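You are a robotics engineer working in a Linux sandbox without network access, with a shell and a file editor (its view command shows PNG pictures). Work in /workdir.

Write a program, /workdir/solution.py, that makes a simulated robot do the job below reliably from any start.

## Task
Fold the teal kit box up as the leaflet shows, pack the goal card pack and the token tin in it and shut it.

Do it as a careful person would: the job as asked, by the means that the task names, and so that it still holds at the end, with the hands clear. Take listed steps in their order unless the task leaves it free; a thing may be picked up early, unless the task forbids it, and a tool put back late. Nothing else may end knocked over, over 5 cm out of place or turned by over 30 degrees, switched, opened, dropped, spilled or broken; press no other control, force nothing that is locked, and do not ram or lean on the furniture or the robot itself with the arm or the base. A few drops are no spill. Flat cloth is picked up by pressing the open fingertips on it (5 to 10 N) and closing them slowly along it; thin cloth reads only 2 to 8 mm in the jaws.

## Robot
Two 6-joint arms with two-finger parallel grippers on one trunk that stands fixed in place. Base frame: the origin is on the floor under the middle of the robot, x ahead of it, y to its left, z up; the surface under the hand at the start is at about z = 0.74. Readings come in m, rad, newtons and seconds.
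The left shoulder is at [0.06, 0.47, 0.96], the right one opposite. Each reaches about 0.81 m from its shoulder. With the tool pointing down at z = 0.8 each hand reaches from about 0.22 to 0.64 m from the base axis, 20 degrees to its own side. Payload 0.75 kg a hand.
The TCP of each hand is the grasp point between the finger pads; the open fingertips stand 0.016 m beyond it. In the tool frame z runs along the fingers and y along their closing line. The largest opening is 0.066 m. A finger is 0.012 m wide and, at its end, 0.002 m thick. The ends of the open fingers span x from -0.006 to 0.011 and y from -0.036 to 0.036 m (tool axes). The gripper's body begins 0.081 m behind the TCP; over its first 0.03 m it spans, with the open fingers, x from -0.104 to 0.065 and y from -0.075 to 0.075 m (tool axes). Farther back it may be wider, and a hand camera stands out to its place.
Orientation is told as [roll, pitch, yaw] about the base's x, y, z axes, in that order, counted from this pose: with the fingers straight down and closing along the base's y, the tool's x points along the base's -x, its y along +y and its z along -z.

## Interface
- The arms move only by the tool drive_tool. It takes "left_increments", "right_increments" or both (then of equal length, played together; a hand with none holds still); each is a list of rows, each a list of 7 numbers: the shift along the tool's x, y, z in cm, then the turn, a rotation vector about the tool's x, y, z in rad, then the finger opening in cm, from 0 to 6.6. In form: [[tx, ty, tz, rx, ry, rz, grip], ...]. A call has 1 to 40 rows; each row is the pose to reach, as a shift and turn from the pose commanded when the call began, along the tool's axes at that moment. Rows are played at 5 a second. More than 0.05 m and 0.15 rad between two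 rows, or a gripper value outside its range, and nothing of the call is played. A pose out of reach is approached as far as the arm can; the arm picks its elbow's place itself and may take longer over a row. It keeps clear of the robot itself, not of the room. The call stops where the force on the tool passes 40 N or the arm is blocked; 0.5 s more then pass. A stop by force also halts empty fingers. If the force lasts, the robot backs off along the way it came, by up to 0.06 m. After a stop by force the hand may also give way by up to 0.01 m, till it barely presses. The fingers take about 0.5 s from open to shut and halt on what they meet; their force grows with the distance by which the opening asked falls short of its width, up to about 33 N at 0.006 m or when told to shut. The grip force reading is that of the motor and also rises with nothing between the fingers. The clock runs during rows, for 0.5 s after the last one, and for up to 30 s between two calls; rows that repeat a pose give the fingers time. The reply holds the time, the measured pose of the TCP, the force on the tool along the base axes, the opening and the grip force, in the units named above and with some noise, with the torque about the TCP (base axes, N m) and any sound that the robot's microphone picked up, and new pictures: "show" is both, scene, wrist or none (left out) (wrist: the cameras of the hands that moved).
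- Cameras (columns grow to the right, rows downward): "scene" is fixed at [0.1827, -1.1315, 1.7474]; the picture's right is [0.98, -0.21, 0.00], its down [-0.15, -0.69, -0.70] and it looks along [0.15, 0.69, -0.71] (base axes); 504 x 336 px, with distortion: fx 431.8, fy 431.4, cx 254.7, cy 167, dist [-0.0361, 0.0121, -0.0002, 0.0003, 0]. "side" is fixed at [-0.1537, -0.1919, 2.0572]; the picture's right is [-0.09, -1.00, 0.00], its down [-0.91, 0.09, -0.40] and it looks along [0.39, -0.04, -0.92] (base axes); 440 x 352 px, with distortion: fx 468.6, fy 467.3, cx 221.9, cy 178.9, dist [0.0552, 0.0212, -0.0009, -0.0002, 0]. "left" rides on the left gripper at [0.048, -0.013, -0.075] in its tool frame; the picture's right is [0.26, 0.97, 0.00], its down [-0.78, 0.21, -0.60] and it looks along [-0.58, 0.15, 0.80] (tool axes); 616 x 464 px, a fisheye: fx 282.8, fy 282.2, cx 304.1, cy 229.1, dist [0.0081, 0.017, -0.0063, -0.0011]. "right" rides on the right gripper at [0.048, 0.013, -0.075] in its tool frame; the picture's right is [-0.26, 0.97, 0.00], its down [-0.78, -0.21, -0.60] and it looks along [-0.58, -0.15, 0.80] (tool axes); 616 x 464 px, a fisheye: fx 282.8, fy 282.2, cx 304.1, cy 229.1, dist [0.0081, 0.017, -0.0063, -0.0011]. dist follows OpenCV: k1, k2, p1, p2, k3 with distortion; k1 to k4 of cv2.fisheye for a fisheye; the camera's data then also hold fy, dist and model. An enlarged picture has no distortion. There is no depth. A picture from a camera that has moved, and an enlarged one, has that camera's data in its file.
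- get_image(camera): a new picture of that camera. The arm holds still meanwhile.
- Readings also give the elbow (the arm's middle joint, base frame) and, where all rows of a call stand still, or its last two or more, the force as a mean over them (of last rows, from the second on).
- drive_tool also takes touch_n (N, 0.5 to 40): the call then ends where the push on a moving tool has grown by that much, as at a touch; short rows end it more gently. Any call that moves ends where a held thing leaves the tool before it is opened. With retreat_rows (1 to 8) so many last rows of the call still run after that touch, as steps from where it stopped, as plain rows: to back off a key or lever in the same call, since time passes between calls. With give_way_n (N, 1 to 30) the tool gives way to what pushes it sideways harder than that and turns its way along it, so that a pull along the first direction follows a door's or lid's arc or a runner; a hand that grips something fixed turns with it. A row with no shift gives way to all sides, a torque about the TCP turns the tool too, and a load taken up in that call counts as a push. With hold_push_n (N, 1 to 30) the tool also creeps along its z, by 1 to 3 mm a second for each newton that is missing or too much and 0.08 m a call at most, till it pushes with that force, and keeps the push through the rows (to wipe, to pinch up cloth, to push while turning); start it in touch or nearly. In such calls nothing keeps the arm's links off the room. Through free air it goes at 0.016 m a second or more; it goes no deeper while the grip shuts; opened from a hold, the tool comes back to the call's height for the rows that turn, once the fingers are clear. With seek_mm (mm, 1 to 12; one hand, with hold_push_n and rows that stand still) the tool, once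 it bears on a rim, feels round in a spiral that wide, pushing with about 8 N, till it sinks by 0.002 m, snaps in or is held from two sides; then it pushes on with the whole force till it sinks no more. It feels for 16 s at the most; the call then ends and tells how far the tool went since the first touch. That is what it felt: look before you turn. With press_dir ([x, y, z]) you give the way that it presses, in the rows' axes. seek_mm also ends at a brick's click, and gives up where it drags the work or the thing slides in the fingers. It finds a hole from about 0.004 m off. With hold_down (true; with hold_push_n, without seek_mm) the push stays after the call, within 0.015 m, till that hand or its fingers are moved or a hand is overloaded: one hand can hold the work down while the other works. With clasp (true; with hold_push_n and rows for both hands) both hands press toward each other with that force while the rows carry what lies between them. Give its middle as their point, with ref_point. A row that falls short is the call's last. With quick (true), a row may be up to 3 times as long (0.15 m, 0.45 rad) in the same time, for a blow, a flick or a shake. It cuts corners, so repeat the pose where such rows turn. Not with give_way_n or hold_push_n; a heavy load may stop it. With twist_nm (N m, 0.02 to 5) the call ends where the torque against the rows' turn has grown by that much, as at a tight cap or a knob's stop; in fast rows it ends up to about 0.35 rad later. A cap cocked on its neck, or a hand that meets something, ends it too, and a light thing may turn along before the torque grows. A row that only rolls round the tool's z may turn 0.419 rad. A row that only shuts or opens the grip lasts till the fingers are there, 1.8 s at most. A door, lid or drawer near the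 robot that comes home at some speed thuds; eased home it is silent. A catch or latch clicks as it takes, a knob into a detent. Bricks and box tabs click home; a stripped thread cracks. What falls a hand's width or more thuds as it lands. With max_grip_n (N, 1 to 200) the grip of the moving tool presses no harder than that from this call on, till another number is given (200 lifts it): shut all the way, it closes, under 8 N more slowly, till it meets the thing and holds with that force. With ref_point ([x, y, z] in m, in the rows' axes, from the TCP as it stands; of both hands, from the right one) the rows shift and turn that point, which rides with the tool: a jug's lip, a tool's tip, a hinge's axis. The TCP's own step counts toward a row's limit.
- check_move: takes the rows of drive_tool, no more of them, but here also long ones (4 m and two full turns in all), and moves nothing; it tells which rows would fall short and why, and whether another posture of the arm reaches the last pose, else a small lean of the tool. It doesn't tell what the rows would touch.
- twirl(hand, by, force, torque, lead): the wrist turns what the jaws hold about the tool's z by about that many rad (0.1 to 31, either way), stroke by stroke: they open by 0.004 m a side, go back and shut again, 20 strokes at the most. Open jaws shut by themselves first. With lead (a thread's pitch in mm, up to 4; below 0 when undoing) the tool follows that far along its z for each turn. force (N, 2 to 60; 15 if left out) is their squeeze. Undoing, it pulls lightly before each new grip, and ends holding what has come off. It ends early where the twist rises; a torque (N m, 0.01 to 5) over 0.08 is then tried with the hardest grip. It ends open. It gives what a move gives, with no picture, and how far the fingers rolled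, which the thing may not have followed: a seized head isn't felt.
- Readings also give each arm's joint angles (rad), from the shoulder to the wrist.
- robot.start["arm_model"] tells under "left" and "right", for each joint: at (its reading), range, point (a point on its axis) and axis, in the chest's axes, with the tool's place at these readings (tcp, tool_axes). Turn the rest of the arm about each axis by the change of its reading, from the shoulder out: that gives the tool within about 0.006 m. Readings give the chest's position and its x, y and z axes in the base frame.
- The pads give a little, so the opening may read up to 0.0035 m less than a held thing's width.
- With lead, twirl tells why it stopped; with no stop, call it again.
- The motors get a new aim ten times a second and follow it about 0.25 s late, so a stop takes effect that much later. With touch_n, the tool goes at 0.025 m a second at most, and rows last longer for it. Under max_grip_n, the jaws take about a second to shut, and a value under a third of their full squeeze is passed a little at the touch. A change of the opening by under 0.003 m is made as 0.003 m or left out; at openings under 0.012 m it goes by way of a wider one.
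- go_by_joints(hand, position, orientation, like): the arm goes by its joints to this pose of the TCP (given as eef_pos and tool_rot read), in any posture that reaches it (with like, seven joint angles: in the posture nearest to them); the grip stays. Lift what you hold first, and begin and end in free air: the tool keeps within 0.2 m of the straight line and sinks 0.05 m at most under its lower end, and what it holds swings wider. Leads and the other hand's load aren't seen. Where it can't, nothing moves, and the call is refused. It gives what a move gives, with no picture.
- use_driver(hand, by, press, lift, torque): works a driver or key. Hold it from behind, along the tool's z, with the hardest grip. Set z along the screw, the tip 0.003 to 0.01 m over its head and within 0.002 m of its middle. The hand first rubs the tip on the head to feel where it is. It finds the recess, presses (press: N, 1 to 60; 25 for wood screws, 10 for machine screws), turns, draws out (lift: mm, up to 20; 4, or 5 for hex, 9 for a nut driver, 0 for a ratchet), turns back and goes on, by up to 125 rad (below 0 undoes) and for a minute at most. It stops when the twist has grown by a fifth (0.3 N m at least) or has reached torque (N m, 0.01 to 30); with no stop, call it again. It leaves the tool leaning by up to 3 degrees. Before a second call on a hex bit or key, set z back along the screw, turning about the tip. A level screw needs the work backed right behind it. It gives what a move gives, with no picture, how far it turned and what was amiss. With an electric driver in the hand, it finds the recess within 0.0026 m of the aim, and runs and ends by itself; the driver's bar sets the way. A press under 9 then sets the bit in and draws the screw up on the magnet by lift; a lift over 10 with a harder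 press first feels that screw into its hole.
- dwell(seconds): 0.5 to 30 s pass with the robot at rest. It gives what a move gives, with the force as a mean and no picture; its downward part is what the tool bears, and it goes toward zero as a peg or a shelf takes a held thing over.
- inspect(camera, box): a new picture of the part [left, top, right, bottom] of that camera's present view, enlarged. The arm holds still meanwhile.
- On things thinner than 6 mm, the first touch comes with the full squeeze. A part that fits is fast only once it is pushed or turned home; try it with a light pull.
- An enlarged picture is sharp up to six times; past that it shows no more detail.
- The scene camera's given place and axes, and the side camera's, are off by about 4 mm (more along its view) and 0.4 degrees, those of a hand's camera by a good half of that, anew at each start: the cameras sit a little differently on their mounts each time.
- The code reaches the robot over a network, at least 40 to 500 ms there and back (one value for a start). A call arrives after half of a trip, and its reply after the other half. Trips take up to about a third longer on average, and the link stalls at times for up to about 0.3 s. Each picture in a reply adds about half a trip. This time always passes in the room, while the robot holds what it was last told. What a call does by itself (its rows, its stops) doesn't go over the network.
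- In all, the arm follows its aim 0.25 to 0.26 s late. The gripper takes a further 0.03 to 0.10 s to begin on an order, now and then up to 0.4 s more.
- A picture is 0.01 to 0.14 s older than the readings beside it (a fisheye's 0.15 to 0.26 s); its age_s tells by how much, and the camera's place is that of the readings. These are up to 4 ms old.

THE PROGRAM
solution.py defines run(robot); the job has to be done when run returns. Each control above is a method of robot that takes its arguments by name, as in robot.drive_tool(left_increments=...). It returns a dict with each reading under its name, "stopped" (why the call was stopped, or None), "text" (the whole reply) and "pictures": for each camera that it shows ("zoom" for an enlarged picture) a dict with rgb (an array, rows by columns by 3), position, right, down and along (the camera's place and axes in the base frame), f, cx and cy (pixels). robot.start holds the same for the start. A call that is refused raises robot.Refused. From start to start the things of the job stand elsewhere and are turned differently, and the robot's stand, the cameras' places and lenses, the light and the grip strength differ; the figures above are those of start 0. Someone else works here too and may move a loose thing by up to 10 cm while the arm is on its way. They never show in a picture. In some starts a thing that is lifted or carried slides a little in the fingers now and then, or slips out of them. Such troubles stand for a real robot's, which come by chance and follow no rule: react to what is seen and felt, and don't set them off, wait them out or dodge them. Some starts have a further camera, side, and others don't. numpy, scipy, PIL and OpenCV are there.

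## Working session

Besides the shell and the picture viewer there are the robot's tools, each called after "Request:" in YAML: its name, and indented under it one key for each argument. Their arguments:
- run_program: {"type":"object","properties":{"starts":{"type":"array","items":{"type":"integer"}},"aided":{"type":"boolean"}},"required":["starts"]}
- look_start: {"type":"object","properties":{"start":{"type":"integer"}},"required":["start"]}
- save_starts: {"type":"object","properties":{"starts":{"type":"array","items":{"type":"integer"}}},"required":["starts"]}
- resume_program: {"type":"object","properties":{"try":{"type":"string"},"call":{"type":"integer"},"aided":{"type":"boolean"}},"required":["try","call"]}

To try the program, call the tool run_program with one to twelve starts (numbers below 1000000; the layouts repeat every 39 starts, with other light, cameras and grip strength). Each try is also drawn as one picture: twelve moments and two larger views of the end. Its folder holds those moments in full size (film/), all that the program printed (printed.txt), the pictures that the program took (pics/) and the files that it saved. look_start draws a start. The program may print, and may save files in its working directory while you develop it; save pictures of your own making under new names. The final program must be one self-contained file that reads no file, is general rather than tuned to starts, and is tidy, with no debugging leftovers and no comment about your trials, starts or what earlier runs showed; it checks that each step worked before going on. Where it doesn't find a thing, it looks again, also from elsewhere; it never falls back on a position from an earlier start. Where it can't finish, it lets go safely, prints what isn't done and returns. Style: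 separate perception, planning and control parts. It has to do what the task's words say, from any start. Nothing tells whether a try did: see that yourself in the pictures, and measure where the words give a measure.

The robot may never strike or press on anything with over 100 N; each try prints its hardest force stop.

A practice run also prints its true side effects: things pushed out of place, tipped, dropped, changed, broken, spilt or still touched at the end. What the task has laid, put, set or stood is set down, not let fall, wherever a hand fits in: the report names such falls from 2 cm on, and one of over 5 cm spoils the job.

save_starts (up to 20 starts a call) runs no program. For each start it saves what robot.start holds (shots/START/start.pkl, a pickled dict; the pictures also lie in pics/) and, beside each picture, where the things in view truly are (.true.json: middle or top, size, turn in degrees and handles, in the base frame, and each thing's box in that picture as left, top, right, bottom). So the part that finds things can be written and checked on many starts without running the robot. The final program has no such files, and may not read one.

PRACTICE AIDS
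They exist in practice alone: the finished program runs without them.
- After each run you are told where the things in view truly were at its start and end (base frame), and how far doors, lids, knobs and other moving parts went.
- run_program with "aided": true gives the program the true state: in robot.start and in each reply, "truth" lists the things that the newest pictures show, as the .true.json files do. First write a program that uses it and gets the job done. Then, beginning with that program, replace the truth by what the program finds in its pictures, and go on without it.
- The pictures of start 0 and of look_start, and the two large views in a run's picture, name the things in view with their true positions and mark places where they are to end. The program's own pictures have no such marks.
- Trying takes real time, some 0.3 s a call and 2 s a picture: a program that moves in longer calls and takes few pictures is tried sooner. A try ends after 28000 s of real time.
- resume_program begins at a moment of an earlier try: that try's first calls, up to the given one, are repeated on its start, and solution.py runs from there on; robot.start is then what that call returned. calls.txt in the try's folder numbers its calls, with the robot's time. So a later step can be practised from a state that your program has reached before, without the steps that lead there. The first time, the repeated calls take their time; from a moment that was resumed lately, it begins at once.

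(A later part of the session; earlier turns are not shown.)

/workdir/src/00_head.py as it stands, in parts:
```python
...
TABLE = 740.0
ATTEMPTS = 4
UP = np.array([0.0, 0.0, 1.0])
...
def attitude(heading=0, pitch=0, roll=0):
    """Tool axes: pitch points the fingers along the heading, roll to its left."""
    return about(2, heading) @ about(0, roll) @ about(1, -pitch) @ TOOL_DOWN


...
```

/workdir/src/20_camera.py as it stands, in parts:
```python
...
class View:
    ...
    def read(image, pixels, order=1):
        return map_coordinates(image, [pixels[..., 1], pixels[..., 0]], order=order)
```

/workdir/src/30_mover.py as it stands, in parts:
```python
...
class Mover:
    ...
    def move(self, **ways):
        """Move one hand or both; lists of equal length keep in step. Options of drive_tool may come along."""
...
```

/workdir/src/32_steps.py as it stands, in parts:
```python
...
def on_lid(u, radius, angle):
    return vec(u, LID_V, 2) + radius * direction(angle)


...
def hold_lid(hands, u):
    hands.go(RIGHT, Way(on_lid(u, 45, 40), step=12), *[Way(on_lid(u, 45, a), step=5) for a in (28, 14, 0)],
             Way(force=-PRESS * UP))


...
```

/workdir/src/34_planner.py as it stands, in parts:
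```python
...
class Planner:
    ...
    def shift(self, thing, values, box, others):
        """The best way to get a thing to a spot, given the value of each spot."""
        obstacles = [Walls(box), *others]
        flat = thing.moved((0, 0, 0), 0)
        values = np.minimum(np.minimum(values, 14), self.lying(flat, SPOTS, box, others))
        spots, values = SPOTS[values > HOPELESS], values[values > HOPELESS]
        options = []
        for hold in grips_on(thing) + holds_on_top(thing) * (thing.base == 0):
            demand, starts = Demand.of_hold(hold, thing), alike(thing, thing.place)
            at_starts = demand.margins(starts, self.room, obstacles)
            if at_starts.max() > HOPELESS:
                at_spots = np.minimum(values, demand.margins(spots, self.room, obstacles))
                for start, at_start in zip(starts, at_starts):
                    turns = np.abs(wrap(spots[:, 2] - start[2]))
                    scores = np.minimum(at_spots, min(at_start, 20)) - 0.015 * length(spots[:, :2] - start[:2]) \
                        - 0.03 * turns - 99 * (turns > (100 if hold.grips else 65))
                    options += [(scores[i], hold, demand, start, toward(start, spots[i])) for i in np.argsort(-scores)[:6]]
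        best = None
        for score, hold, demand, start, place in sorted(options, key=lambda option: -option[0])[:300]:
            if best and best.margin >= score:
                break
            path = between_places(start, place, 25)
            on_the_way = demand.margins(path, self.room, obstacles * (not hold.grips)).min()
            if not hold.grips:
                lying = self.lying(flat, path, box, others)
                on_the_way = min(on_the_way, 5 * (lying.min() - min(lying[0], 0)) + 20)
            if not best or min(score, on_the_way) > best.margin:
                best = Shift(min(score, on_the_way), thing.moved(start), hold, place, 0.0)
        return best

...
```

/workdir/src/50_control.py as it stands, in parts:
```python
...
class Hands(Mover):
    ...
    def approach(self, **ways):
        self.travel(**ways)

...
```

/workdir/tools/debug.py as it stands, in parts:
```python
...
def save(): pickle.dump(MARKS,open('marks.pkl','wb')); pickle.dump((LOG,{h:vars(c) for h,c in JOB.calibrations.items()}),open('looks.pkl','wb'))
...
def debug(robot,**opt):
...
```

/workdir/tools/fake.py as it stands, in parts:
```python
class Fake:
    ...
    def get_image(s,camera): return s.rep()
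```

```bash
cd /workdir; cat > solution.py <<'E'
exec(open('/workdir/tools/debug.py').read())
def run(robot): debug(robot, truth_angles=True, resume='068_start2', stop=10, verbose=(9,), watch=['lid','back wall'], forces=1, camera='scene')
E
sed -i 's/ + holds_on_top(thing) \* (thing.base == 0)/ + holds_on_top(thing) * int(thing.base == 0)/' src/34_planner.py; sed -i 's/^ATTEMPTS = 4/ATTEMPTS = 4/' src/00_head.py; grep -n "int(thing" src/34_planner.py; cat src/20_camera.py src/22_tracker.py
```

```text
212:        for hold in grips_on(thing) + holds_on_top(thing) * int(thing.base == 0):
# ======================================================================================
# Perception
# ======================================================================================

class Calibration:
    """Errors of an arm's joint readings (6), of its camera's mount (3 + 3) and of its foot (3).

    It also keeps the table's colour as that camera sees it.
    """

    SPREAD = np.repeat([0.02, 0.05, 3.0, 0.005, 2.5], 3)

    def __init__(self, hand, start):
        self.hand = hand
        self.errors = np.zeros(len(self.SPREAD))
        self.wood = np.ones(3)
        tcp, axes = tool_pose(start, hand)
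        place, camera_axes = self.stated(start["pictures"][hand])
        self.mount = (place - tcp) @ axes, axes.T @ camera_axes

    @staticmethod
    def stated(picture):
        axes = np.array([picture["right"], picture["down"], picture["along"]]).T
        return 1000 * np.array(picture["position"]), Rotation.from_matrix(axes).as_matrix()

    def joints(self, picture):
        """The joint readings at which a picture was taken."""
        place, camera_axes = self.stated(picture)
        axes = camera_axes @ self.mount[1].T
        return inverse(self.hand, place - axes @ self.mount[0], axes)

    def tool(self, joints):
        """The true TCP and tool axes at given joint readings."""
        tcp, axes, _, _ = forward(self.hand, joints + self.errors[:6])
        return tcp + self.errors[12:], axes

    def readings(self, tcp, axes):
        """The joint readings at which the tool truly has this pose."""
        return inverse(self.hand, tcp - self.errors[12:], axes) - self.errors[:6]

    def camera(self, joints):
        """The camera's true place and axes."""
        tcp, axes = self.tool(joints)
        return tcp + axes @ (self.mount[0] + self.errors[6:9]), axes @ rotation(self.errors[9:12]) @ self.mount[1]


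class View:
    """A picture of a hand's fisheye camera with its colour maps."""

    def __init__(self, picture, calibration):
        self.hand, self.wood = calibration.hand, calibration.wood
        self.joints = calibration.joints(picture)
        self.place, self.axes = calibration.camera(self.joints)
        self.focal = vec(picture["f"], picture["fy"])
        self.centre = vec(picture["cx"], picture["cy"])
        self.distortion = picture["dist"]
        self.rgb = rgb = cv2.GaussianBlur(np.asarray(picture["rgb"], np.float32), (0, 0), 0.7)
        self.contrast = (rgb[..., 1] + rgb[..., 2]) / 2 - rgb[..., 0]
        self.teal = self.contrast / (rgb.mean(-1) + 12)
        self.known = self.unobstructed(calibration)
        self.cover = self.known * np.where(self.teal > 0.25, 1, -2)

    def unobstructed(self, calibration):
        """1 where neither the camera's own open fingers nor other dark robot parts are in the way."""
        light = self.rgb.max(-1)
        dark = (light < 0.55 * np.median(light[:len(light) // 2])) & (self.teal < 0.25)
        blocked = cv2.morphologyEx(dark.astype(np.uint8), cv2.MORPH_OPEN, np.ones((9, 9), np.uint8))
        place, axes = calibration.mount[0] + calibration.errors[6:9], calibration.mount[1]
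        for finger in fingers(OPEN):
            ribs = np.linspace(finger[:4], finger[4:] + (finger[4:] - finger[:4]) * 0.3, 12).reshape(-1, 3)
            hull = cv2.convexHull(self.pixels((ribs - place) @ axes).astype(np.int32))
            cv2.fillConvexPoly(blocked, hull, 1)
            cv2.polylines(blocked, [hull], True, 1, 12)
        return 1 - cv2.dilate(blocked, np.ones((7, 7), np.uint8)).astype(np.float32)

    def pixels(self, points):
        """Pixels of points that are given in the camera's own axes."""
        radius = np.hypot(points[..., 0], points[..., 1]) + 1e-9
        angle = np.arctan2(radius, points[..., 2])
        bent = angle * np.polyval([*self.distortion[::-1], 1], np.minimum(angle, 1.4) ** 2)
        return points[..., :2] * (bent / radius)[..., None] * self.focal + self.centre

    def project(self, points):
        return self.pixels((points - self.place) @ self.axes)

    @staticmethod
    def read(image, pixels, order=1):
        return map_coordinates(image, [pixels[..., 1], pixels[..., 0]], order=order)


Fit = namedtuple("Fit", "box spread matched information")


def hidden(points, own, eye, turns, shifts):
    """Which points another panel hides from the eye."""
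    covered = np.zeros(len(points), bool)
    for index, (turn, shift) in enumerate(zip(turns, shifts)):
        a, b = (points - shift) @ turn - MID * UP, (eye - shift) @ turn - MID * UP
        crossing = a + (b - a) * (a[:, 2] / (a[:, 2] - b[2] + 1e-9))[:, None]
        covered |= (a[:, 2] * np.sign(b[2]) < -0.5) & (own != index) & (outside_by(index, crossing) < 1)
    return covered


def visible_edges(view, box, samples=EDGE_SAMPLES):
    """Where the picture may step from teal to something else: panel, point, pixel, and normal away from the teal.

    That is at the outline of a face that the camera sees, and on both sides of a brown cut edge that it sees.
    """
    turns, shifts = box.frames()
    samples = samples[np.r_[box.state[3:], 90][samples[:, 5].astype(int)] > 35]
    samples, face = np.vstack([samples, samples]), np.repeat([1, -1], len(samples))[:, None]
    index = samples[:, 0].astype(int)
    turn, shift = turns[index], shifts[index]
    points = np.einsum("nij,nj->ni", turn[..., :2], samples[:, 1:3]) + MID * (1 + face) * turn[..., 2] + shift
    along = np.einsum("nij,nj->ni", turn[..., :2], samples[:, 3:5])
    sight = (view.place - points) / length(view.place - points)[:, None]
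    cut_seen = (samples[:, 5] < 0) & ((sight * np.cross(along, turn[..., 2])).sum(1) > 0.5)
    pixels = view.project(points)
    tangent = view.project(points + along) - pixels
    normal = face * np.c_[-tangent[:, 1], tangent[:, 0]] / (length(tangent)[:, None] + 1e-9)
    keep = (cut_seen | ((sight * face * turn[..., 2]).sum(1) > 0.12)) & (view.read(view.known, pixels) > 0.99)
    keep[keep] = ~hidden(points[keep], index[keep], view.place, turns, shifts)
    return index[keep], points[keep], pixels[keep], normal[keep]


def find_edges(view, pixels, normals, reach):
    """Along each normal, the offset of the nearest step from teal to not teal, and whether there is one."""
    steps = np.arange(-reach - 3, reach + 3.01, 0.5)
    line = pixels[:, None] + steps[None, :, None] * normals[:, None]
    teal, contrast, known = (view.read(image, line) for image in (view.teal, view.contrast, view.known))

    def shifted(profile, by):
        return profile[:, 6 + by:profile.shape[1] - 6 + by]

    before, middle, after = (shifted(contrast, k - 1) - shifted(contrast, k + 1) for k in (-1, 0, 1))
    inner, outer = shifted(teal, -4), np.minimum(shifted(teal, 3), shifted(teal, 5))
    edge = (middle >= before) & (middle > after) & (inner > 0.25) & (outer < 0.5 * inner - 0.05)
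    edge &= (middle > 0.12 * shifted(contrast, -4)) & (shifted(known, 0) > 0.99)
    offset = steps[6:-6] + 0.25 * (before - after) / np.minimum(before - 2 * middle + after, -1e-6)
    best = np.where(edge, np.abs(offset), 1e9).argmin(1)
    rows = np.arange(len(best))
    return offset[rows, best], edge[rows, best]


def fit_box(views, box, spread, reaches, camera_spread=(0.7, 0.003)):
    """Fit the box's state, and small errors of each view's place, to the teal outlines."""
    count = len(box.state)
    prior = np.r_[spread, np.tile(np.repeat(camera_spread, 3), len(views))] ** -2.0
    change, start = np.zeros(len(prior)), box.state
    for reach in reaches:
        turns, _ = box.frames()
        hinge_axes = np.array([turn @ vec(p.outward[1], -p.outward[0], 0)
                               for turn, p in zip(turns[1:], list(PANELS.values())[1:])])
        pivots = box.points(np.array([(i + 1, *PANELS[name].hinge) for i, name in enumerate(HINGES)]))
        rows, offsets, panels = [], [], []
        for k, view in enumerate(views):
            index, points, pixels, normals = visible_edges(view, box)
            offset, found = find_edges(view, pixels, normals, reach)
            index, points, pixels, normals = index[found], points[found], pixels[found], normals[found]
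            slope = np.stack([((view.project(points + e) - pixels) * normals).sum(1) for e in np.eye(3)], 1)
            row = np.zeros((len(points), len(prior)))
            row[:, :2] = slope[:, :2]
            row[:, 2] = (np.cross(UP, points - box.origin) * slope).sum(1) * DEG
            swing = np.cross(hinge_axes, points[:, None] - pivots)
            row[:, 3:count] = (swing * slope[:, None]).sum(2) * CARRIES[index] * DEG
            row[:, count + 6 * k:count + 6 * k + 6] = -np.c_[slope, np.cross(points - view.place, slope)]
            rows.append(row)
            offsets.append(offset[found])
            panels.append(index)
        rows, offsets, panels = np.vstack(rows), np.concatenate(offsets), np.concatenate(panels)
        step, scale = np.zeros(len(prior)), max(0.5, reach / 3)
        for _ in range(6):
            miss = offsets - rows @ step
            weight = 1 / (1 + (miss / scale) ** 2) ** 2 / (2 * scale) ** 2
            information = rows.T @ (rows * weight[:, None])
            step = np.linalg.solve(information + np.diag(prior), rows.T @ (weight * offsets) - prior * change)
        change += step
        box = Box(start + change[:count])
        for view, (shift, turn) in zip(views, step[count:].reshape(-1, 2, 3)):
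            view.place, view.axes = view.place + shift, rotation(turn) @ view.axes
    matched = np.bincount(panels[np.abs(offsets - rows @ step) < 1], minlength=len(NAMES))
    spread = np.sqrt(np.diag(np.linalg.inv(information + np.diag(prior))))[:count]
    return Fit(box, spread, matched, information[count:, count:])


def locate_box(views, box, span, swing, stages=3):
    """Coarse search for the place at which the box covers the most teal and the least table."""
    points = box.to_own(box.points()).astype(np.float32)
    step, turn_step = 18.0, 7.0
    for stage in range(stages):
        grid = np.arange(-(span // step), span // step + 1) * step
        shifts = np.array([(x, y, 0) for x in grid for y in grid], np.float32)
        chosen = points[::3] if stage == 0 else points
        best = []
        for turn in np.arange(-(swing // turn_step), swing // turn_step + 1) * turn_step:
            cloud = chosen @ about(2, box.state[2] + turn).T + box.origin + shifts[:, None]
            score = sum(view.read(view.cover, view.project(cloud), 0).sum(1) for view in views)
            best.append((score.max(), *shifts[score.argmax(), :2], turn))
        score, *move = max(best)
        box = box.moved(box.place + move)
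        span, swing, step, turn_step = 1.5 * step, 1.5 * turn_step, step / 2.5, turn_step / 2.5
    return box, score / len(points)


def scan_hinge(views, box, hinge, angles):
    """The angle of one hinge at which the panels beyond it agree best with the pictures."""
    moving = CARRIES[:, HINGES.index(hinge)]
    edges = EDGE_SAMPLES[moving[EDGE_SAMPLES[:, 0].astype(int)]]
    faces = FACE_SAMPLES[moving[FACE_SAMPLES[:, 0].astype(int)]]
    scores = np.zeros(len(angles))
    for i, angle in enumerate(angles):
        trial = box.folded({hinge: angle})
        inside, normal = trial.points(faces), trial.frames()[0][faces[:, 0].astype(int), :, 2]
        for view in views:
            facing = np.abs(((view.place - inside) * normal).sum(1)) / length(view.place - inside)
            _, _, pixels, normals = visible_edges(view, trial, edges)
            offset, found = find_edges(view, pixels, normals, 2.5)
            scores[i] += (found / (1 + (offset / 2) ** 2)).sum()
            scores[i] += np.minimum(view.read(view.cover, view.project(inside[facing > 0.25]), 0), 0).sum() / 2
    return box.folded({hinge: angles[scores.argmax()]})


def track_box(views, guess, loose=()):
    """Fit the box near a guess; the loose hinges may have any angle."""
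    box, _ = locate_box(views, guess, 36, 14)
    spread = np.r_[20, 20, 8, np.full(len(HINGES), 4.0)]
    box = fit_box(views, box, spread, (8, 5, 3)).box
    for hinge in loose:
        box = scan_hinge(views, box, hinge, np.arange(0, 141, 4))
    return fit_box(views, box, spread, (4, 3, 2, 2))
```

Request:
resume_program:
  try: "068_start2"
  call: 310
  aided: true

```text
start 2: the program ran to its end; ended at 1051 s after 92 calls; force stops 0; side effects: none; picture: runs/069_start2/film.png
truly, at the start (base frame, m): teal kit box middle [0.32, 0.034, 0.741], turned -37.0 degrees; goal card pack middle [0.571, -0.126, 0.749], turned -87.0 degrees; teal kit box inside top [0.321, 0.035, 0.743], turned -37.0 degrees; token tin middle [0.547, -0.004, 0.749], turned -156.0 degrees; teal kit box right front ear middle [0.346, -0.106, 0.741], turned to -0.0 degrees (shut 90.0, open 0.0); teal kit box right side middle [0.404, -0.03, 0.741], turned to 0.0 degrees (shut 90.0, open 0.0); teal kit box front wall middle [0.263, -0.041, 0.741], turned to -0.0 degrees (shut 90.0, open 0.0); teal kit box wall top middle [0.248, -0.06, 0.741], turned to -0.0 degrees (shut 90.0, open 0.0); teal kit box inner wall middle [0.234, -0.08, 0.741], turned to 0.0 degrees (shut 90.0, open 0.0); teal kit box back wall middle [0.376, 0.108, 0.741], turned to -0.0 degrees (shut 90.0, open 0.0); teal kit box left back ear middle [0.291, 0.171, 0.741], turned to 0.0 degrees (shut 90.0, open 0.0); teal kit box right back ear middle [0.459, 0.044, 0.741], turned to 0.0 degrees (shut 90.0, open 0.0); teal kit box left side middle [0.235, 0.098, 0.741], turned to 0.0 degrees (shut 90.0, open 0.0); teal kit box lid middle [0.429, 0.179, 0.741], turned to -0.0 degrees (shut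 90.0, open 0.0); teal kit box left lid wing middle [0.354, 0.238, 0.741], turned to 0.0 degrees (shut 90.0, open 0.0); teal kit box right lid wing middle [0.507, 0.123, 0.741], turned to 0.0 degrees (shut 90.0, open 0.0)
truly, at the end (base frame, m): teal kit box middle [0.308, -0.085, 0.742], turned -20.0 degrees; goal card pack middle [0.571, -0.126, 0.749], turned -87.0 degrees; teal kit box inside top [0.309, -0.083, 0.743], turned -20.0 degrees; token tin middle [0.547, -0.004, 0.749], turned -156.0 degrees; teal kit box lid flap middle [0.396, 0.155, 0.793], turned to 1.2 degrees (shut 90.0, open 0.0); teal kit box wall top middle [0.285, -0.15, 0.785], turned to 79.7 degrees (shut 90.0, open 0.0); teal kit box lid middle [0.369, 0.081, 0.764], turned to 21.0 degrees (shut 90.0, open 0.0); teal kit box right front ear middle [0.339, -0.169, 0.764], turned to 89.5 degrees (shut 90.0, open 0.0); teal kit box inner wall middle [0.286, -0.146, 0.765], turned to 99.2 degrees (shut 90.0, open 0.0); teal kit box right side middle [0.388, -0.114, 0.764], turned to 88.7 degrees (shut 90.0, open 0.0); teal kit box front wall middle [0.284, -0.153, 0.763], turned to 89.4 degrees (shut 90.0, open 0.0); teal kit box left lid wing middle [0.281, 0.117, 0.765], turned to 1.1 degrees (shut 90.0, open 0.0); teal kit box right lid wing middle [0.46, 0.051, 0.765], turned to 0.0 degrees (shut 90.0, open 0.0); teal kit box left back ear middle [0.276, 0.001, 0.764], turned to 86.9 degrees (shut 90.0, open 0.0); teal kit box right back ear middle [0.389, -0.041, 0.764], turned to 88.9 degrees (shut 90.0, open 0.0); teal kit box back wall middle [0.341, 0.003, 0.742], turned to -1.3 degrees (shut 90.0, open 0.0)
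truly, parts that move: teal kit box right front ear turns from 90 (shut) to 0 (open) degrees: -0 at the start, -19.8 to 152.2 on the way, 89.5 at the end; teal kit box right side turns from 90 (shut) to 0 (open) degrees: 0 at the start, 0 to 144 on the way, 88.7 at the end; teal kit box front wall turns from 90 (shut) to 0 (open) degrees: -0 at the start, -2.9 to 90.7 on the way, 89.4 at the end; teal kit box wall top turns from 90 (shut) to 0 (open) degrees: -0 at the start, -0.1 to 80.7 on the way, 79.7 at the end; teal kit box inner wall turns from 90 (shut) to 0 (open) degrees: 0 at the start, 0 to 125.3 on the way, 99.2 at the end; teal kit box back wall turns from 90 (shut) to 0 (open) degrees: -0 at the start, -2.6 to 3.6 on the way, -1.3 at the end; teal kit box left back ear turns from 90 (shut) to 0 (open) degrees: 0 at the start, -23.3 to 160.1 on the way, 86.9 at the end; teal kit box right back ear turns from 90 (shut) to 0 (open) degrees: 0 at the start, -21.6 to 163.8 on the way, 88.9 at the end
```

```bash
cd /workdir; sed -n 1,32p runs/069_start2/out.txt | cut -c1-200; grep -v "^    [0-9]" runs/069_start2/out.txt | cut -c1-150
```

```text
9 turn in the near wing
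  act m20 more 0
    890.1 l(-126 268 140)e(2 0 0)f(0 0 0)w56 F(6 0 -3)g0 r(0 145 95)e(1 0 0)f(0 0 0)w0 F(-3 -10 1)g26 Nw=1 lid=30 bw=0 (343 -81 -13 z0 t0)
    894.5 l(-109 218 11)e(2 -2 2)f(0 0 0)w56 F(-4 3 3)g0 Nw=1 lid=30 bw=0 (343 -81 -13 z0 t0)
    899.3 r(0 160 2)e(2 3 5)f(0 0 -15)w0 F(2 4 16)g25 Nw=8 lid=19 bw=-1 (348 -77 -12 z21 t10)
    901.1 l(-107 218 8)e(-1 -1 0)f(2 0 3)w56 F(-7 0 0)g3 r(0 160 2)e(2 2 4)f(-1 0 -15)w0 F(2 2 14)g26 Nw=8 lid=19 bw=-1 (348 -78 -12 z24 t11)
    902.9 l(-104 218 13)e(-1 0 -4)f(3 0 3)w57 F(-6 1 -16)g3 r(0 160 2)e(2 2 4)f(-1 0 -15)w0 F(2 1 17)g26 Nw=9 lid=19 bw=-1 (348 -78 -12 z23 t11)
    904.9 l(-100 218 20)e(0 2 -4)f(3 2 6)w57 F(-9 2 -16)g3 r(0 160 2)e(4 2 6)f(-1 -1 -15)w0 F(3 3 19)g25 Nw=11 lid=19 bw=-1 (346 -78 -14 z17 t8)
    907.0 l(-94 218 25)e(1 4 -4)f(3 2 7)w57 F(-9 4 -14)g5 r(0 160 2)e(6 2 8)f(-2 -1 -15)w0 F(4 3 22)g25 Nw=11 lid=19 bw=-1 (345 -78 -15 z12 t5)
    909.1 l(-88 218 28)e(1 4 -4)f(4 1 5)w57 F(-8 2 -16)g4 r(0 160 2)e(6 2 10)f(-2 -1 -15)w0 F(3 -3 21)g25 Nw=10 lid=19 bw=-1 (344 -77 -15 z7 t3)
Trying again: the box is lifting the hand that holds it down
  928 see (342 -79 -15) moved (-1 3 -1) true(343 -79 -15 z1 t0) Nw=-1/1 n658
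  act m27 more 0
    932.6 l(-126 268 140)e(0 0 0)f(0 0 0)w55 F(6 1 -4)g0 r(0 145 95)e(1 0 -2)f(0 0 0)w0 F(-3 -10 2)g25 Nw=1 lid=28 bw=0 (343 -79 -15 z1 t0)
    937.0 l(-109 218 11)e(1 -1 0)f(0 0 0)w55 F(-4 2 3)g0 Nw=1 lid=28 bw=0 (343 -79 -15 z1 t0)
    941.8 r(0 160 2)e(2 2 4)f(0 0 -15)w0 F(-1 -4 18)g25 Nw=9 lid=19 bw=-1 (346 -75 -14 z23 t11)
    943.6 l(-107 218 8)e(-2 -1 -2)f(2 0 3)w56 F(-7 2 0)g3 r(0 160 2)e(2 1 2)f(-1 0 -15)w0 F(4 5 16)g25 Nw=9 lid=19 bw=-1 (347 -75 -14 z27 t13)
    945.3 l(-104 218 13)e(-2 0 -4)f(2 1 4)w56 F(-6 0 -15)g3 r(0 160 2)e(3 1 4)f(-1 0 -15)w0 F(1 -2 17)g25 Nw=11 lid=19 bw=-1 (346 -76 -14 z23 t11)
    947.3 l(-100 218 20)e(-2 2 -4)f(3 2 6)w57 F(-9 1 -16)g4 r(0 160 2)e(5 2 6)f(-2 -1 -15)w0 F(2 -1 20)g25 Nw=12 lid=19 bw=-1 (344 -76 -15 z18 t8)
    949.3 l(-94 218 25)e(3 5 -3)f(4 1 7)w57 F(-9 4 -15)g5 r(0 160 2)e(7 2 8)f(-2 -1 -15)w0 F(4 0 22)g25 Nw=12 lid=19 bw=-1 (342 -75 -17 z11 t5)
Trying again: the box is lifting the hand that holds it down
  968 see (328 -82 -17) moved (-14 -3 -2) true(328 -83 -17 z1 t0) Nw=-1/1 n697
  act m26 more 0
    972.8 l(-126 268 140)e(1 -1 3)f(0 0 0)w56 F(6 -1 -2)g0 r(0 145 95)e(0 1 1)f(0 0 0)w0 F(-1 -7 2)g25 Nw=1 lid=21 bw=-1 (328 -83 -17 z1 t0)
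    977.2 l(-109 218 11)e(0 0 2)f(0 0 0)w56 F(-4 3 3)g0 Nw=1 lid=21 bw=-1 (328 -83 -17 z1 t0)
    982.0 r(0 160 2)e(1 2 4)f(0 0 -15)w0 F(-1 0 17)g25 Nw=8 lid=19 bw=-1 (334 -79 -15 z22 t10)
    983.8 l(-107 218 8)e(-2 0 -2)f(2 0 3)w57 F(-8 2 0)g2 r(0 160 2)e(2 2 3)f(-1 0 -15)w0 F(1 -1 16)g25 Nw=9 lid=19 bw=-1 (334 -80 -15 z26 t12)
    985.6 l(-104 218 13)e(-3 0 -5)f(3 0 3)w57 F(-9 2 -15)g3 r(0 160 2)e(2 2 3)f(-2 0 -15)w0 F(2 -3 16)g25 Nw=11 lid=19 bw=-1 (334 -80 -16 z26 t12)
    987.5 l(-100 218 20)e(1 3 -3)f(4 1 6)w57 F(-8 3 -15)g4 r(0 160 2)e(6 2 6)f(-2 0 -15)w0 F(2 -7 20)g25 Nw=14 lid=19 bw=-1 (331 -80 -18 z17 t8)
    989.5 l(-94 218 25)e(0 4 -4)f(5 0 6)w57 F(-9 5 -18)g5 r(0 160 2)e(7 2 8)f(-2 0 -15)w0 F(4 -3 22)g25 Nw=14 lid=19 bw=-1 (331 -80 -19 z13 t6)
    991.5 l(-88 218 28)e(4 5 -3)f(5 0 6)w57 F(-9 4 -16)g5 r(0 160 2)e(8 3 10)f(-2 0 -15)w0 F(4 -2 24)g25 Nw=12 lid=19 bw=-1 (329 -78 -20 z6 t3)
Trying again: the box is lifting the hand that holds it down
9 turn in the near wing
  act m20 more 0
Trying again: the box is lifting the hand that holds it down
  928 see (342 -79 -15) moved (-1 3 -1) true(343 -79 -15 z1 t0) Nw=-1/1 n658
  act m27 more 0
Trying again: the box is lifting the hand that holds it down
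  968 see (328 -82 -17) moved (-14 -3 -2) true(328 -83 -17 z1 t0) Nw=-1/1 n697
  act m26 more 0
Trying again: the box is lifting the hand that holds it down
  1010 see (320 -75 -21) moved (-8 8 -3) true(321 -75 -20 z0 t0) Nw=-2/1 n673
  act m28 more 0
Trying again: the box is lifting the hand that holds it down
  1050 see (309 -83 -21) moved (-12 -9 0) true(308 -85 -20 z1 t0) Nw=0/1 n705
EXC Trouble('could not turn in the near wing') [('work', 184), ('g', 50), ('fold', 161)]
t 1050 wall 150 cpu 7 calls 92
```

```bash
cd /workdir; cat > solution.py <<'E'
exec(open('/workdir/tools/debug.py').read())
def first(job):
    hands=job.hands; hands.work=job.box; s=-1; v=218; R=hands.robot; hands.verbose=['near wing','lid']
    hands.approach(left=Way((126 * s, v + 50, 140), attitude(-22 * s, 0, -ROLLED), (3, 30, 4), 56),
                   right=Way((0, *ABOVE_LID), attitude(0, 0, 26), TIP, SHUT))
    hands.go(LEFT, Way((128 * s, v + 50, 55), step=15), Way((124 * s, v + 30, 35), step=10), Way((109 * s, v, 11), step=8))
    hold_lid(hands, 0)
    R.get_image(camera=RIGHT)
    for f in (20,25,30): hands.go(RIGHT,Way(force=-f*UP,rows=3))
    R.get_image(camera=RIGHT)
def run(robot): debug(robot, truth_angles=True, resume='068_start2', first=first, forces=1, camera='left')
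E
```

```text
(no output)
```

Request:
resume_program:
  try: "068_start2"
  call: 310
  aided: true

```text
start 2: the program ran to its end; ended at 907 s after 14 calls; force stops 0; side effects: kit box lid is still touched; kit box left dust is still touched; picture: runs/070_start2/film.png
truly, at the start (base frame, m): teal kit box middle [0.32, 0.034, 0.741], turned -37.0 degrees; goal card pack middle [0.571, -0.126, 0.749], turned -87.0 degrees; teal kit box inside top [0.321, 0.035, 0.743], turned -37.0 degrees; token tin middle [0.547, -0.004, 0.749], turned -156.0 degrees; teal kit box right front ear middle [0.346, -0.106, 0.741], turned to -0.0 degrees (shut 90.0, open 0.0); teal kit box right side middle [0.404, -0.03, 0.741], turned to 0.0 degrees (shut 90.0, open 0.0); teal kit box front wall middle [0.263, -0.041, 0.741], turned to -0.0 degrees (shut 90.0, open 0.0); teal kit box wall top middle [0.248, -0.06, 0.741], turned to -0.0 degrees (shut 90.0, open 0.0); teal kit box inner wall middle [0.234, -0.08, 0.741], turned to 0.0 degrees (shut 90.0, open 0.0); teal kit box back wall middle [0.376, 0.108, 0.741], turned to -0.0 degrees (shut 90.0, open 0.0); teal kit box left back ear middle [0.291, 0.171, 0.741], turned to 0.0 degrees (shut 90.0, open 0.0); teal kit box right back ear middle [0.459, 0.044, 0.741], turned to 0.0 degrees (shut 90.0, open 0.0); teal kit box left side middle [0.235, 0.098, 0.741], turned to 0.0 degrees (shut 90.0, open 0.0); teal kit box lid middle [0.429, 0.179, 0.741], turned to -0.0 degrees (shut 90.0, open 0.0); teal kit box left lid wing middle [0.354, 0.238, 0.741], turned to 0.0 degrees (shut 90.0, open 0.0); teal kit box right lid wing middle [0.507, 0.123, 0.741], turned to 0.0 degrees (shut 90.0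, open 0.0)
truly, at the end (base frame, m): teal kit box middle [0.352, -0.081, 0.767], turned -10.0 degrees; goal card pack middle [0.571, -0.126, 0.749], turned -87.0 degrees; teal kit box inside top [0.352, -0.079, 0.768], turned -10.0 degrees; token tin middle [0.547, -0.004, 0.749], turned -156.0 degrees; teal kit box lid middle [0.383, 0.095, 0.747], turned to 18.3 degrees (shut 90.0, open 0.0); teal kit box left lid wing middle [0.29, 0.114, 0.751], turned to 13.1 degrees (shut 90.0, open 0.0); teal kit box back wall middle [0.368, 0.009, 0.746], turned to -1.3 degrees (shut 90.0, open 0.0); teal kit box right back ear middle [0.423, -0.02, 0.774], turned to 89.0 degrees (shut 90.0, open 0.0); teal kit box left back ear middle [0.305, 0.001, 0.773], turned to 87.0 degrees (shut 90.0, open 0.0); teal kit box right lid wing middle [0.478, 0.081, 0.747], turned to 0.0 degrees (shut 90.0, open 0.0); teal kit box lid flap middle [0.398, 0.177, 0.754], turned to 1.3 degrees (shut 90.0, open 0.0); teal kit box right side middle [0.436, -0.091, 0.788], turned to 88.7 degrees (shut 90.0, open 0.0); teal kit box left side middle [0.269, -0.061, 0.788], turned to 89.0 degrees (shut 90.0, open 0.0); teal kit box inner wall middle [0.342, -0.138, 0.803], turned to 99.2 degrees (shut 90.0, open 0.0); teal kit box wall top middle [0.342, -0.137, 0.824], turned to 79.7 degrees (shut 90.0, open 0.0); teal kit box front wall middle [0.34, -0.145, 0.803], turned to 89.4 degrees (shut 90.0, open 0.0)
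truly, parts that move: teal kit box right front ear turns from 90 (shut) to 0 (open) degrees: -0 at the start, -0 to -0 on the way, -0 at the end; teal kit box right side turns from 90 (shut) to 0 (open) degrees: 0 at the start, 0 to 88.7 on the way, 88.7 at the end; teal kit box front wall turns from 90 (shut) to 0 (open) degrees: -0 at the start, -0 to 89.4 on the way, 89.4 at the end; teal kit box wall top turns from 90 (shut) to 0 (open) degrees: -0 at the start, -0 to 79.7 on the way, 79.7 at the end; teal kit box inner wall turns from 90 (shut) to 0 (open) degrees: 0 at the start, 0 to 99.2 on the way, 99.2 at the end; teal kit box back wall turns from 90 (shut) to 0 (open) degrees: -0 at the start, -1.3 to -0 on the way, -1.3 at the end; teal kit box left back ear turns from 90 (shut) to 0 (open) degrees: 0 at the start, 0 to 87 on the way, 87 at the end; teal kit box right back ear turns from 90 (shut) to 0 (open) degrees: 0 at the start, 0 to 89 on the way, 89 at the end
```

```bash
cd /workdir; cat runs/070_start2/out.txt | cut -c1-200; ls runs/070_start2/pics | grep png; python3 - <<'E'
from PIL import Image
import glob
f=sorted(glob.glob('/workdir/runs/070_start2/pics/*.png'))
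a=[x for x in f if 'left' in x]; b=[x for x in f if 'right' in x]
ims=[Image.open(a[2]),Image.open(a[-1]),Image.open(b[0]),Image.open(b[-1])]
M=Image.new('RGB',(1232,928))
for i,im in enumerate(ims): M.paste(im,((i%2)*616,(i//2)*464))
M.save('/tmp/m.png')
E
```

```text
    890.0 l(-126 268 140)e(1 0 0)f(0 0 0)w56 F(6 0 -3)g0 r(0 145 95)e(1 0 -1)f(0 0 0)w0 F(-3 -10 1)g26 Nw=1 lid=30 (343 -81 -13 z0 t0)
    894.4 l(-109 218 11)e(2 -1 2)f(0 0 0)w56 F(-3 3 3)g0 Nw=1 lid=30 (343 -81 -13 z0 t0)
    899.2 r(0 160 2)e(1 3 5)f(0 0 -15)w0 F(1 4 17)g25 Nw=7 lid=19 (348 -78 -12 z20 t10)
    901.8 r(0 160 2)e(1 2 4)f(0 0 -20)w0 F(0 3 20)g25 Nw=9 lid=19 (350 -79 -11 z22 t10)
    903.7 r(0 160 2)e(1 1 3)f(0 0 -25)w0 F(1 2 24)g25 Nw=11 lid=18 (350 -79 -11 z23 t11)
    905.7 r(0 160 2)e(0 0 2)f(0 0 -30)w0 F(1 4 26)g25 Nw=13 lid=18 (352 -81 -10 z26 t12)
DONE
t 906 wall 29 cpu 4 calls 14
361_left.png
361_right.png
363_left.png
365_left.png
367_left.png
368_right.png
370_left.png
372_left.png
374_left.png
375_right.png
```

View /tmp/m.png

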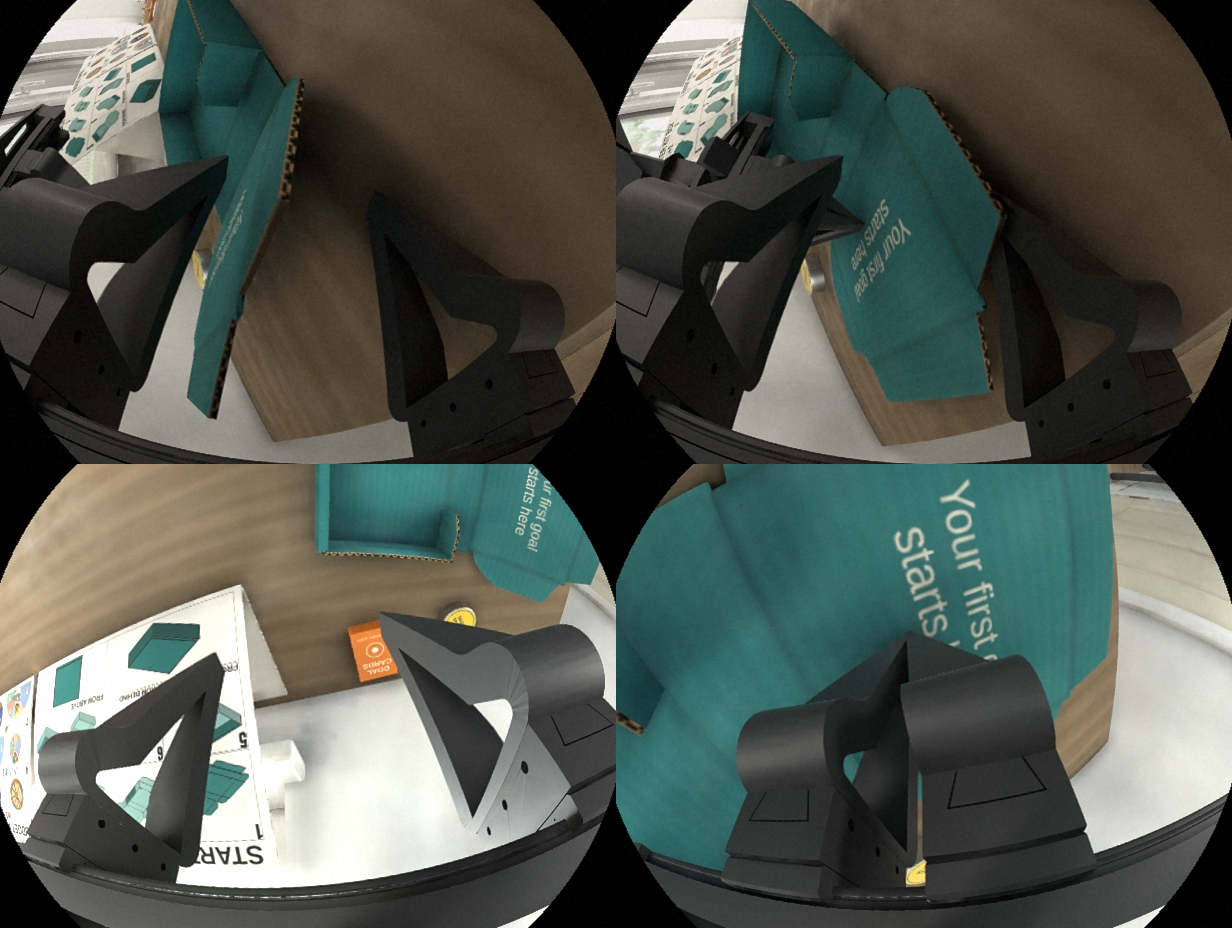

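```bash
cd /workdir; grep -l "Nw=" runs/0[4-6]*/out.txt | tr '\n' ' '; echo; for f in $(grep -l "^    .*Nw=" runs/0[0-6][0-8]*/out.txt | tail -1); do echo $f; grep "^    .*Nw=" $f | head -16 | cut -c1-170; done; grep -h "Nw=\|Fw=\|flap=" runs/068_start{1,12}/out.txt | cut -c1-140; grep -h "Trying" runs/068_start{1,12}/out.txt | cut -c1-200
```

```text
runs/067_start0/out.txt runs/068_start1/out.txt runs/068_start12/out.txt runs/068_start2/out.txt runs/069_start2/out.txt 
runs/067_start0/out.txt
    906.5 l(-126 268 140)e(-1 -2 -2)f(0 0 0)w55 r(0 145 95)e(0 -1 -4)f(0 0 0)w0 Nw=0 lid=23 (325 -52 -18 z1 t0)
    910.1 l(-109 218 11)e(-1 1 -1)f(0 0 0)w55 Nw=0 lid=23 (325 -52 -18 z1 t0)
    914.2 r(0 160 2)e(0 0 2)f(0 0 -15)w0 Nw=10 lid=18 (330 -48 -17 z25 t12)
    915.3 l(-107 218 8)e(-4 0 -1)f(2 0 3)w56 r(0 160 2)e(0 0 1)f(-1 0 -15)w0 Nw=10 lid=18 (331 -49 -17 z27 t13)
    916.4 l(-104 218 13)e(-3 1 -5)f(4 -1 3)w57 r(0 160 2)e(2 -1 2)f(-2 0 -15)w0 Nw=13 lid=18 (330 -49 -18 z27 t13)
    917.6 l(-100 218 20)e(3 3 -2)f(5 0 5)w57 r(0 160 2)e(5 -1 1)f(-2 0 -15)w0 Nw=40 lid=18 (328 -48 -20 z27 t13)
    918.9 l(-94 218 25)e(5 2 -1)f(5 0 6)w57 r(0 160 2)e(5 -1 1)f(-2 0 -15)w0 Nw=69 lid=18 (328 -48 -20 z28 t14)
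    920.1 l(-88 218 28)e(0 2 -3)f(4 1 5)w57 r(0 160 2)e(5 -1 1)f(-2 0 -15)w0 Nw=75 lid=18 (328 -48 -20 z28 t14)
    921.4 l(-80 218 29)e(5 0 2)f(4 1 4)w56 r(0 160 2)e(6 -2 -1)f(-2 0 -15)w0 Nw=102 lid=17 (326 -48 -21 z32 t15)
    922.6 l(-73 218 28)e(2 1 1)f(3 1 1)w55 r(0 160 2)e(6 -2 -1)f(-1 -1 -15)w0 Nw=111 lid=17 (326 -48 -21 z32 t15)
    923.9 l(-66 218 25)e(-2 0 0)f(2 1 -1)w55 r(0 160 2)e(6 -2 -1)f(-1 0 -15)w0 Nw=124 lid=17 (326 -48 -21 z32 t15)
    925.1 l(-60 218 20)e(-4 0 -3)f(1 1 -3)w55 r(0 160 2)e(6 -2 -1)f(0 0 -15)w0 Nw=148 lid=17 (326 -48 -21 z32 t15)
    926.4 l(-55 218 14)e(-6 0 -4)f(0 0 -3)w55 r(0 160 2)e(6 -2 -1)f(0 0 -15)w0 Nw=171 lid=17 (326 -48 -21 z32 t15)
    927.3 l(-55 218 14)e(-6 0 -4)f(1 0 -3)w55 r(0 160 2)e(6 -2 -1)f(0 0 -15)w0 Nw=172 lid=17 (326 -48 -21 z32 t15)
    929.8 l(-87 218 28)e(-1 0 -2)f(0 0 0)w55 r(0 160 2)e(6 -2 -1)f(0 0 -15)w0 Nw=93 lid=17 (326 -48 -21 z32 t15)
    932.4 l(-100 248 130)e(-1 -1 -1)f(0 0 0)w55 r(0 160 2)e(6 -2 -1)f(0 0 -15)w0 Nw=93 lid=17 (326 -48 -21 z32 t15)
  726 see (333 -103 -19) moved (-1 2 -1) true(330 -106 -19 z1 t0) Nw=-1/1 n651
  762 see (301 -102 -26) moved (-32 1 -8) true(299 -106 -27 z1 t0) Nw=-1/1 n628
  803 see (297 -99 -31) moved (-4 2 -5) true(295 -103 -31 z1 t0) Nw=56/55 n665
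  863 see (334 -100 -18) moved (-1 0 0) true(331 -104 -18 z1 t0) Nw=97/96 n727
  919 see (334 -26 10) moved (15 4 10) true(329 -31 10 z1 t0) Fw=55/48 n607
  959 see (329 -25 9) moved (-3 3 -1) true(326 -29 9 z1 t0) Fw=96/95 n649
  995 see (320 -28 5) moved (-9 -3 -4) true(317 -32 5 z1 t0) flap=53/53 n611
  720 see (357 -74 -16) moved (-4 2 -4) true(363 -77 -16 z1 t0) Nw=51/49 n725
  764 see (351 -66 -24) moved (-6 8 -8) true(357 -69 -24 z1 t0) Nw=101/99 n782
  828 see (366 -66 3) moved (4 4 3) true(371 -69 2 z1 t0) Fw=94/93 n754
  865 see (360 -67 0) moved (-6 0 -2) true(366 -70 0 z1 t0) flap=59/58 n734
Trying again: stopped in row 2 (right hand): the force on the tool passed its limit at 40 N (the readings are from after the stop); the commanded pose is now the measured one
Trying again: the box is lifting the hand that holds it down
Trying again: the box is lifting the hand that holds it down
Trying again: stopped in row 3 (right hand): the force on the tool passed its limit at 40 N (the readings are from after the stop); the commanded pose is now the measured one
Trying again: stopped in row 3 (left hand): the force on the tool passed its limit at 40 N (the readings are from after the stop); the commanded pose is now the measured one
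```

```bash
cd /workdir; cat tools/clear.py; cat > solution.py <<'E'
exec(open('/workdir/tools/debug.py').read())
def first(job):
    hands=job.hands; hands.work=job.box; s=-1; v=218; R=hands.robot; hands.verbose=['near wing','lid']
    hands.approach(left=Way((126 * s, v + 50, 140), attitude(-22 * s, 0, -ROLLED), (3, 30, 4), 56),
                   right=Way((10, 170, 110), attitude(0, 0, 26), TIP, SHUT))
    hands.go(LEFT, Way((128 * s, v + 50, 55), step=15), Way((124 * s, v + 30, 35), step=10), Way((112 * s, v, 11), step=8))
    hands.go(RIGHT, Way(on_lid(10, 75, 40), step=12), *[Way(on_lid(10, 75, a), step=5) for a in (28, 14, 0)])
    for f in (0,8,15,22): hands.move(right=[Way(force=-f*UP,rows=3)],left=[Way()])
    for z in (14,17,20,23,26,29): hands.move(right=[Way()],left=[Way((112*s,v,z),force=(0,0,3),rows=2)])
    R.get_image(camera=RIGHT)
def run(robot): debug(robot, truth_angles=True, resume='068_start2', first=first, forces=1, camera='left')
E
```

```text
"""dry run of all stages with the dense hand model: hand-hand (true and commanded) and body-box clearances"""
exec(open('/workdir/tools/lib.py').read()); exec(open('/workdir/tools/fake.py').read())
sys.path.insert(0,'/workdir/dev'); import model
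n=int(sys.argv[1]); only=list(map(int,sys.argv[2:])); R=Fake(n); J=Job(R); H=J.hands; J.room=room0(n); P=Planner(J.room); box=Box(place_of(truth0(n)['teal kit box']))
for h in HANDS: H.reset(h)
H.missing=lambda h: np.zeros(3); H.tip=H.aim; _play=H.play; worst={}; import copy
I=lambda a:' '.join('%d'%x for x in a)
def cloud(p): return {k:v@p.axes.T+p.tcp for k,v in model.hand(p.grip).items()}
def play(paths,**o):
    cnt=max(map(len,paths.values())); W=Walls(box).tree if box.outline()[:,2].max()>750 else None
    full={h:paths[h]+paths[h][-1:]*(cnt-len(paths[h])) for h in paths}; cm={h:copy.deepcopy(H.arms[h]).commands(full[h])[1:] if h in paths else [H.arms[h].command]*cnt for h in HANDS}
    for i in sorted({*range(0,cnt,2),cnt-1}):
        X={h:cloud(full[h][i] if h in paths else H.pose[h]) for h in HANDS}; A={h:np.vstack(list(x.values()))[::2] for h,x in X.items()}; C={h:np.vstack(list(cloud(cm[h][i]).values()))[::2] for h in HANDS}
        d={'hands':cKDTree(A[LEFT]).query(A[RIGHT],distance_upper_bound=40)[0].min(),'cmd':cKDTree(C[LEFT]).query(C[RIGHT],distance_upper_bound=40)[0].min()}
        for h in paths:
            d[h[0]+'-room']=J.room.clearance(A[h]).min()+12; d[h[0]+'-table']=X[h]['body'][:,2].min()-TABLE; d[h[0]+'-body']=body_clearance(C[h]).min()+15
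            if W: d[h[0]+'-box']=W.query(X[h]['body'],distance_upper_bound=40)[0].min()
        dd,j=cKDTree(C[LEFT]).query(C[RIGHT],distance_upper_bound=40); m=dd.argmin()
        if dd[m]<min(12,worst.get('cmd',(99,))[0]): worst['at']=[I((q-cm[h][i].tcp)@cm[h][i].axes) for h,q in((LEFT,C[LEFT][j[m]]),(RIGHT,C[RIGHT][m]))]+[I(box.to_own(C[RIGHT][m]))]
        for k,v in d.items():
            if v<min(18,worst.get(k,(99,))[0]): worst[k]=(round(v),R.n-n0,i)
    _play(paths,**o)
H.play=play
for i,st in enumerate(STAGES):
    worst={}; n0=R.n; t=R.t
    if not P.suits(st,box.place,[]): box=box.moved(P.station(STAGES[i:],box,[]))
    if st.goals and(not only or i in only):
        H.work=GROUND; H.travel(**nodding(box,-9)); H.travel(**nodding(box,9)); n0=R.n; H.work=box; st.act(H); box=st.expected(box); H.work=GROUND; H.travel(**nodding(box,-9))
        print(i,st.name,box.place,'%.0fs'%(R.t-t),worst)
    box=st.expected(box)
```

Request:
resume_program:
  try: "068_start2"
  call: 310
  aided: true

```text
start 2: the program ran to its end; ended at 919 s after 27 calls; force stops 0; side effects: kit box lid is still touched; kit box left dust is still touched; picture: runs/071_start2/film.png
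truly, at the start (base frame, m): teal kit box middle [0.32, 0.034, 0.741], turned -37.0 degrees; goal card pack middle [0.571, -0.126, 0.749], turned -87.0 degrees; teal kit box inside top [0.321, 0.035, 0.743], turned -37.0 degrees; token tin middle [0.547, -0.004, 0.749], turned -156.0 degrees; teal kit box right front ear middle [0.346, -0.106, 0.741], turned to -0.0 degrees (shut 90.0, open 0.0); teal kit box right side middle [0.404, -0.03, 0.741], turned to 0.0 degrees (shut 90.0, open 0.0); teal kit box front wall middle [0.263, -0.041, 0.741], turned to -0.0 degrees (shut 90.0, open 0.0); teal kit box wall top middle [0.248, -0.06, 0.741], turned to -0.0 degrees (shut 90.0, open 0.0); teal kit box inner wall middle [0.234, -0.08, 0.741], turned to 0.0 degrees (shut 90.0, open 0.0); teal kit box back wall middle [0.376, 0.108, 0.741], turned to -0.0 degrees (shut 90.0, open 0.0); teal kit box left back ear middle [0.291, 0.171, 0.741], turned to 0.0 degrees (shut 90.0, open 0.0); teal kit box right back ear middle [0.459, 0.044, 0.741], turned to 0.0 degrees (shut 90.0, open 0.0); teal kit box left side middle [0.235, 0.098, 0.741], turned to 0.0 degrees (shut 90.0, open 0.0); teal kit box lid middle [0.429, 0.179, 0.741], turned to -0.0 degrees (shut 90.0, open 0.0); teal kit box left lid wing middle [0.354, 0.238, 0.741], turned to 0.0 degrees (shut 90.0, open 0.0); teal kit box right lid wing middle [0.507, 0.123, 0.741], turned to 0.0 degrees (shut 90.0, open 0.0)
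truly, at the end (base frame, m): teal kit box middle [0.358, -0.08, 0.776], turned -9.0 degrees; goal card pack middle [0.571, -0.126, 0.749], turned -87.0 degrees; teal kit box inside top [0.359, -0.078, 0.777], turned -9.0 degrees; token tin middle [0.547, -0.004, 0.749], turned -156.0 degrees; teal kit box lid middle [0.385, 0.094, 0.741], turned to 18.5 degrees (shut 90.0, open 0.0); teal kit box left lid wing middle [0.297, 0.11, 0.754], turned to 49.2 degrees (shut 90.0, open 0.0); teal kit box right lid wing middle [0.48, 0.082, 0.742], turned to 1.5 degrees (shut 90.0, open 0.0); teal kit box lid flap middle [0.398, 0.176, 0.742], turned to 1.3 degrees (shut 90.0, open 0.0); teal kit box back wall middle [0.372, 0.008, 0.748], turned to -1.3 degrees (shut 90.0, open 0.0); teal kit box right back ear middle [0.429, -0.018, 0.777], turned to 89.0 degrees (shut 90.0, open 0.0); teal kit box left back ear middle [0.31, 0.001, 0.777], turned to 87.0 degrees (shut 90.0, open 0.0); teal kit box right side middle [0.443, -0.087, 0.797], turned to 88.7 degrees (shut 90.0, open 0.0); teal kit box left side middle [0.276, -0.061, 0.797], turned to 89.0 degrees (shut 90.0, open 0.0); teal kit box inner wall middle [0.35, -0.134, 0.818], turned to 99.2 degrees (shut 90.0, open 0.0); teal kit box wall top middle [0.35, -0.132, 0.838], turned to 79.7 degrees (shut 90.0, open 0.0); teal kit box front wall middle [0.349, -0.141, 0.818], turned to 89.4 degrees (shut 90.0, open 0.0)
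truly, parts that move: teal kit box right front ear turns from 90 (shut) to 0 (open) degrees: -0 at the start, -0 to -0 on the way, -0 at the end; teal kit box right side turns from 90 (shut) to 0 (open) degrees: 0 at the start, 0 to 88.7 on the way, 88.7 at the end; teal kit box front wall turns from 90 (shut) to 0 (open) degrees: -0 at the start, -0 to 89.4 on the way, 89.4 at the end; teal kit box wall top turns from 90 (shut) to 0 (open) degrees: -0 at the start, -0 to 79.7 on the way, 79.7 at the end; teal kit box inner wall turns from 90 (shut) to 0 (open) degrees: 0 at the start, 0 to 99.2 on the way, 99.2 at the end; teal kit box back wall turns from 90 (shut) to 0 (open) degrees: -0 at the start, -1.3 to -0 on the way, -1.3 at the end; teal kit box left back ear turns from 90 (shut) to 0 (open) degrees: 0 at the start, 0 to 87 on the way, 87 at the end; teal kit box right back ear turns from 90 (shut) to 0 (open) degrees: 0 at the start, 0 to 89 on the way, 89 at the end
```

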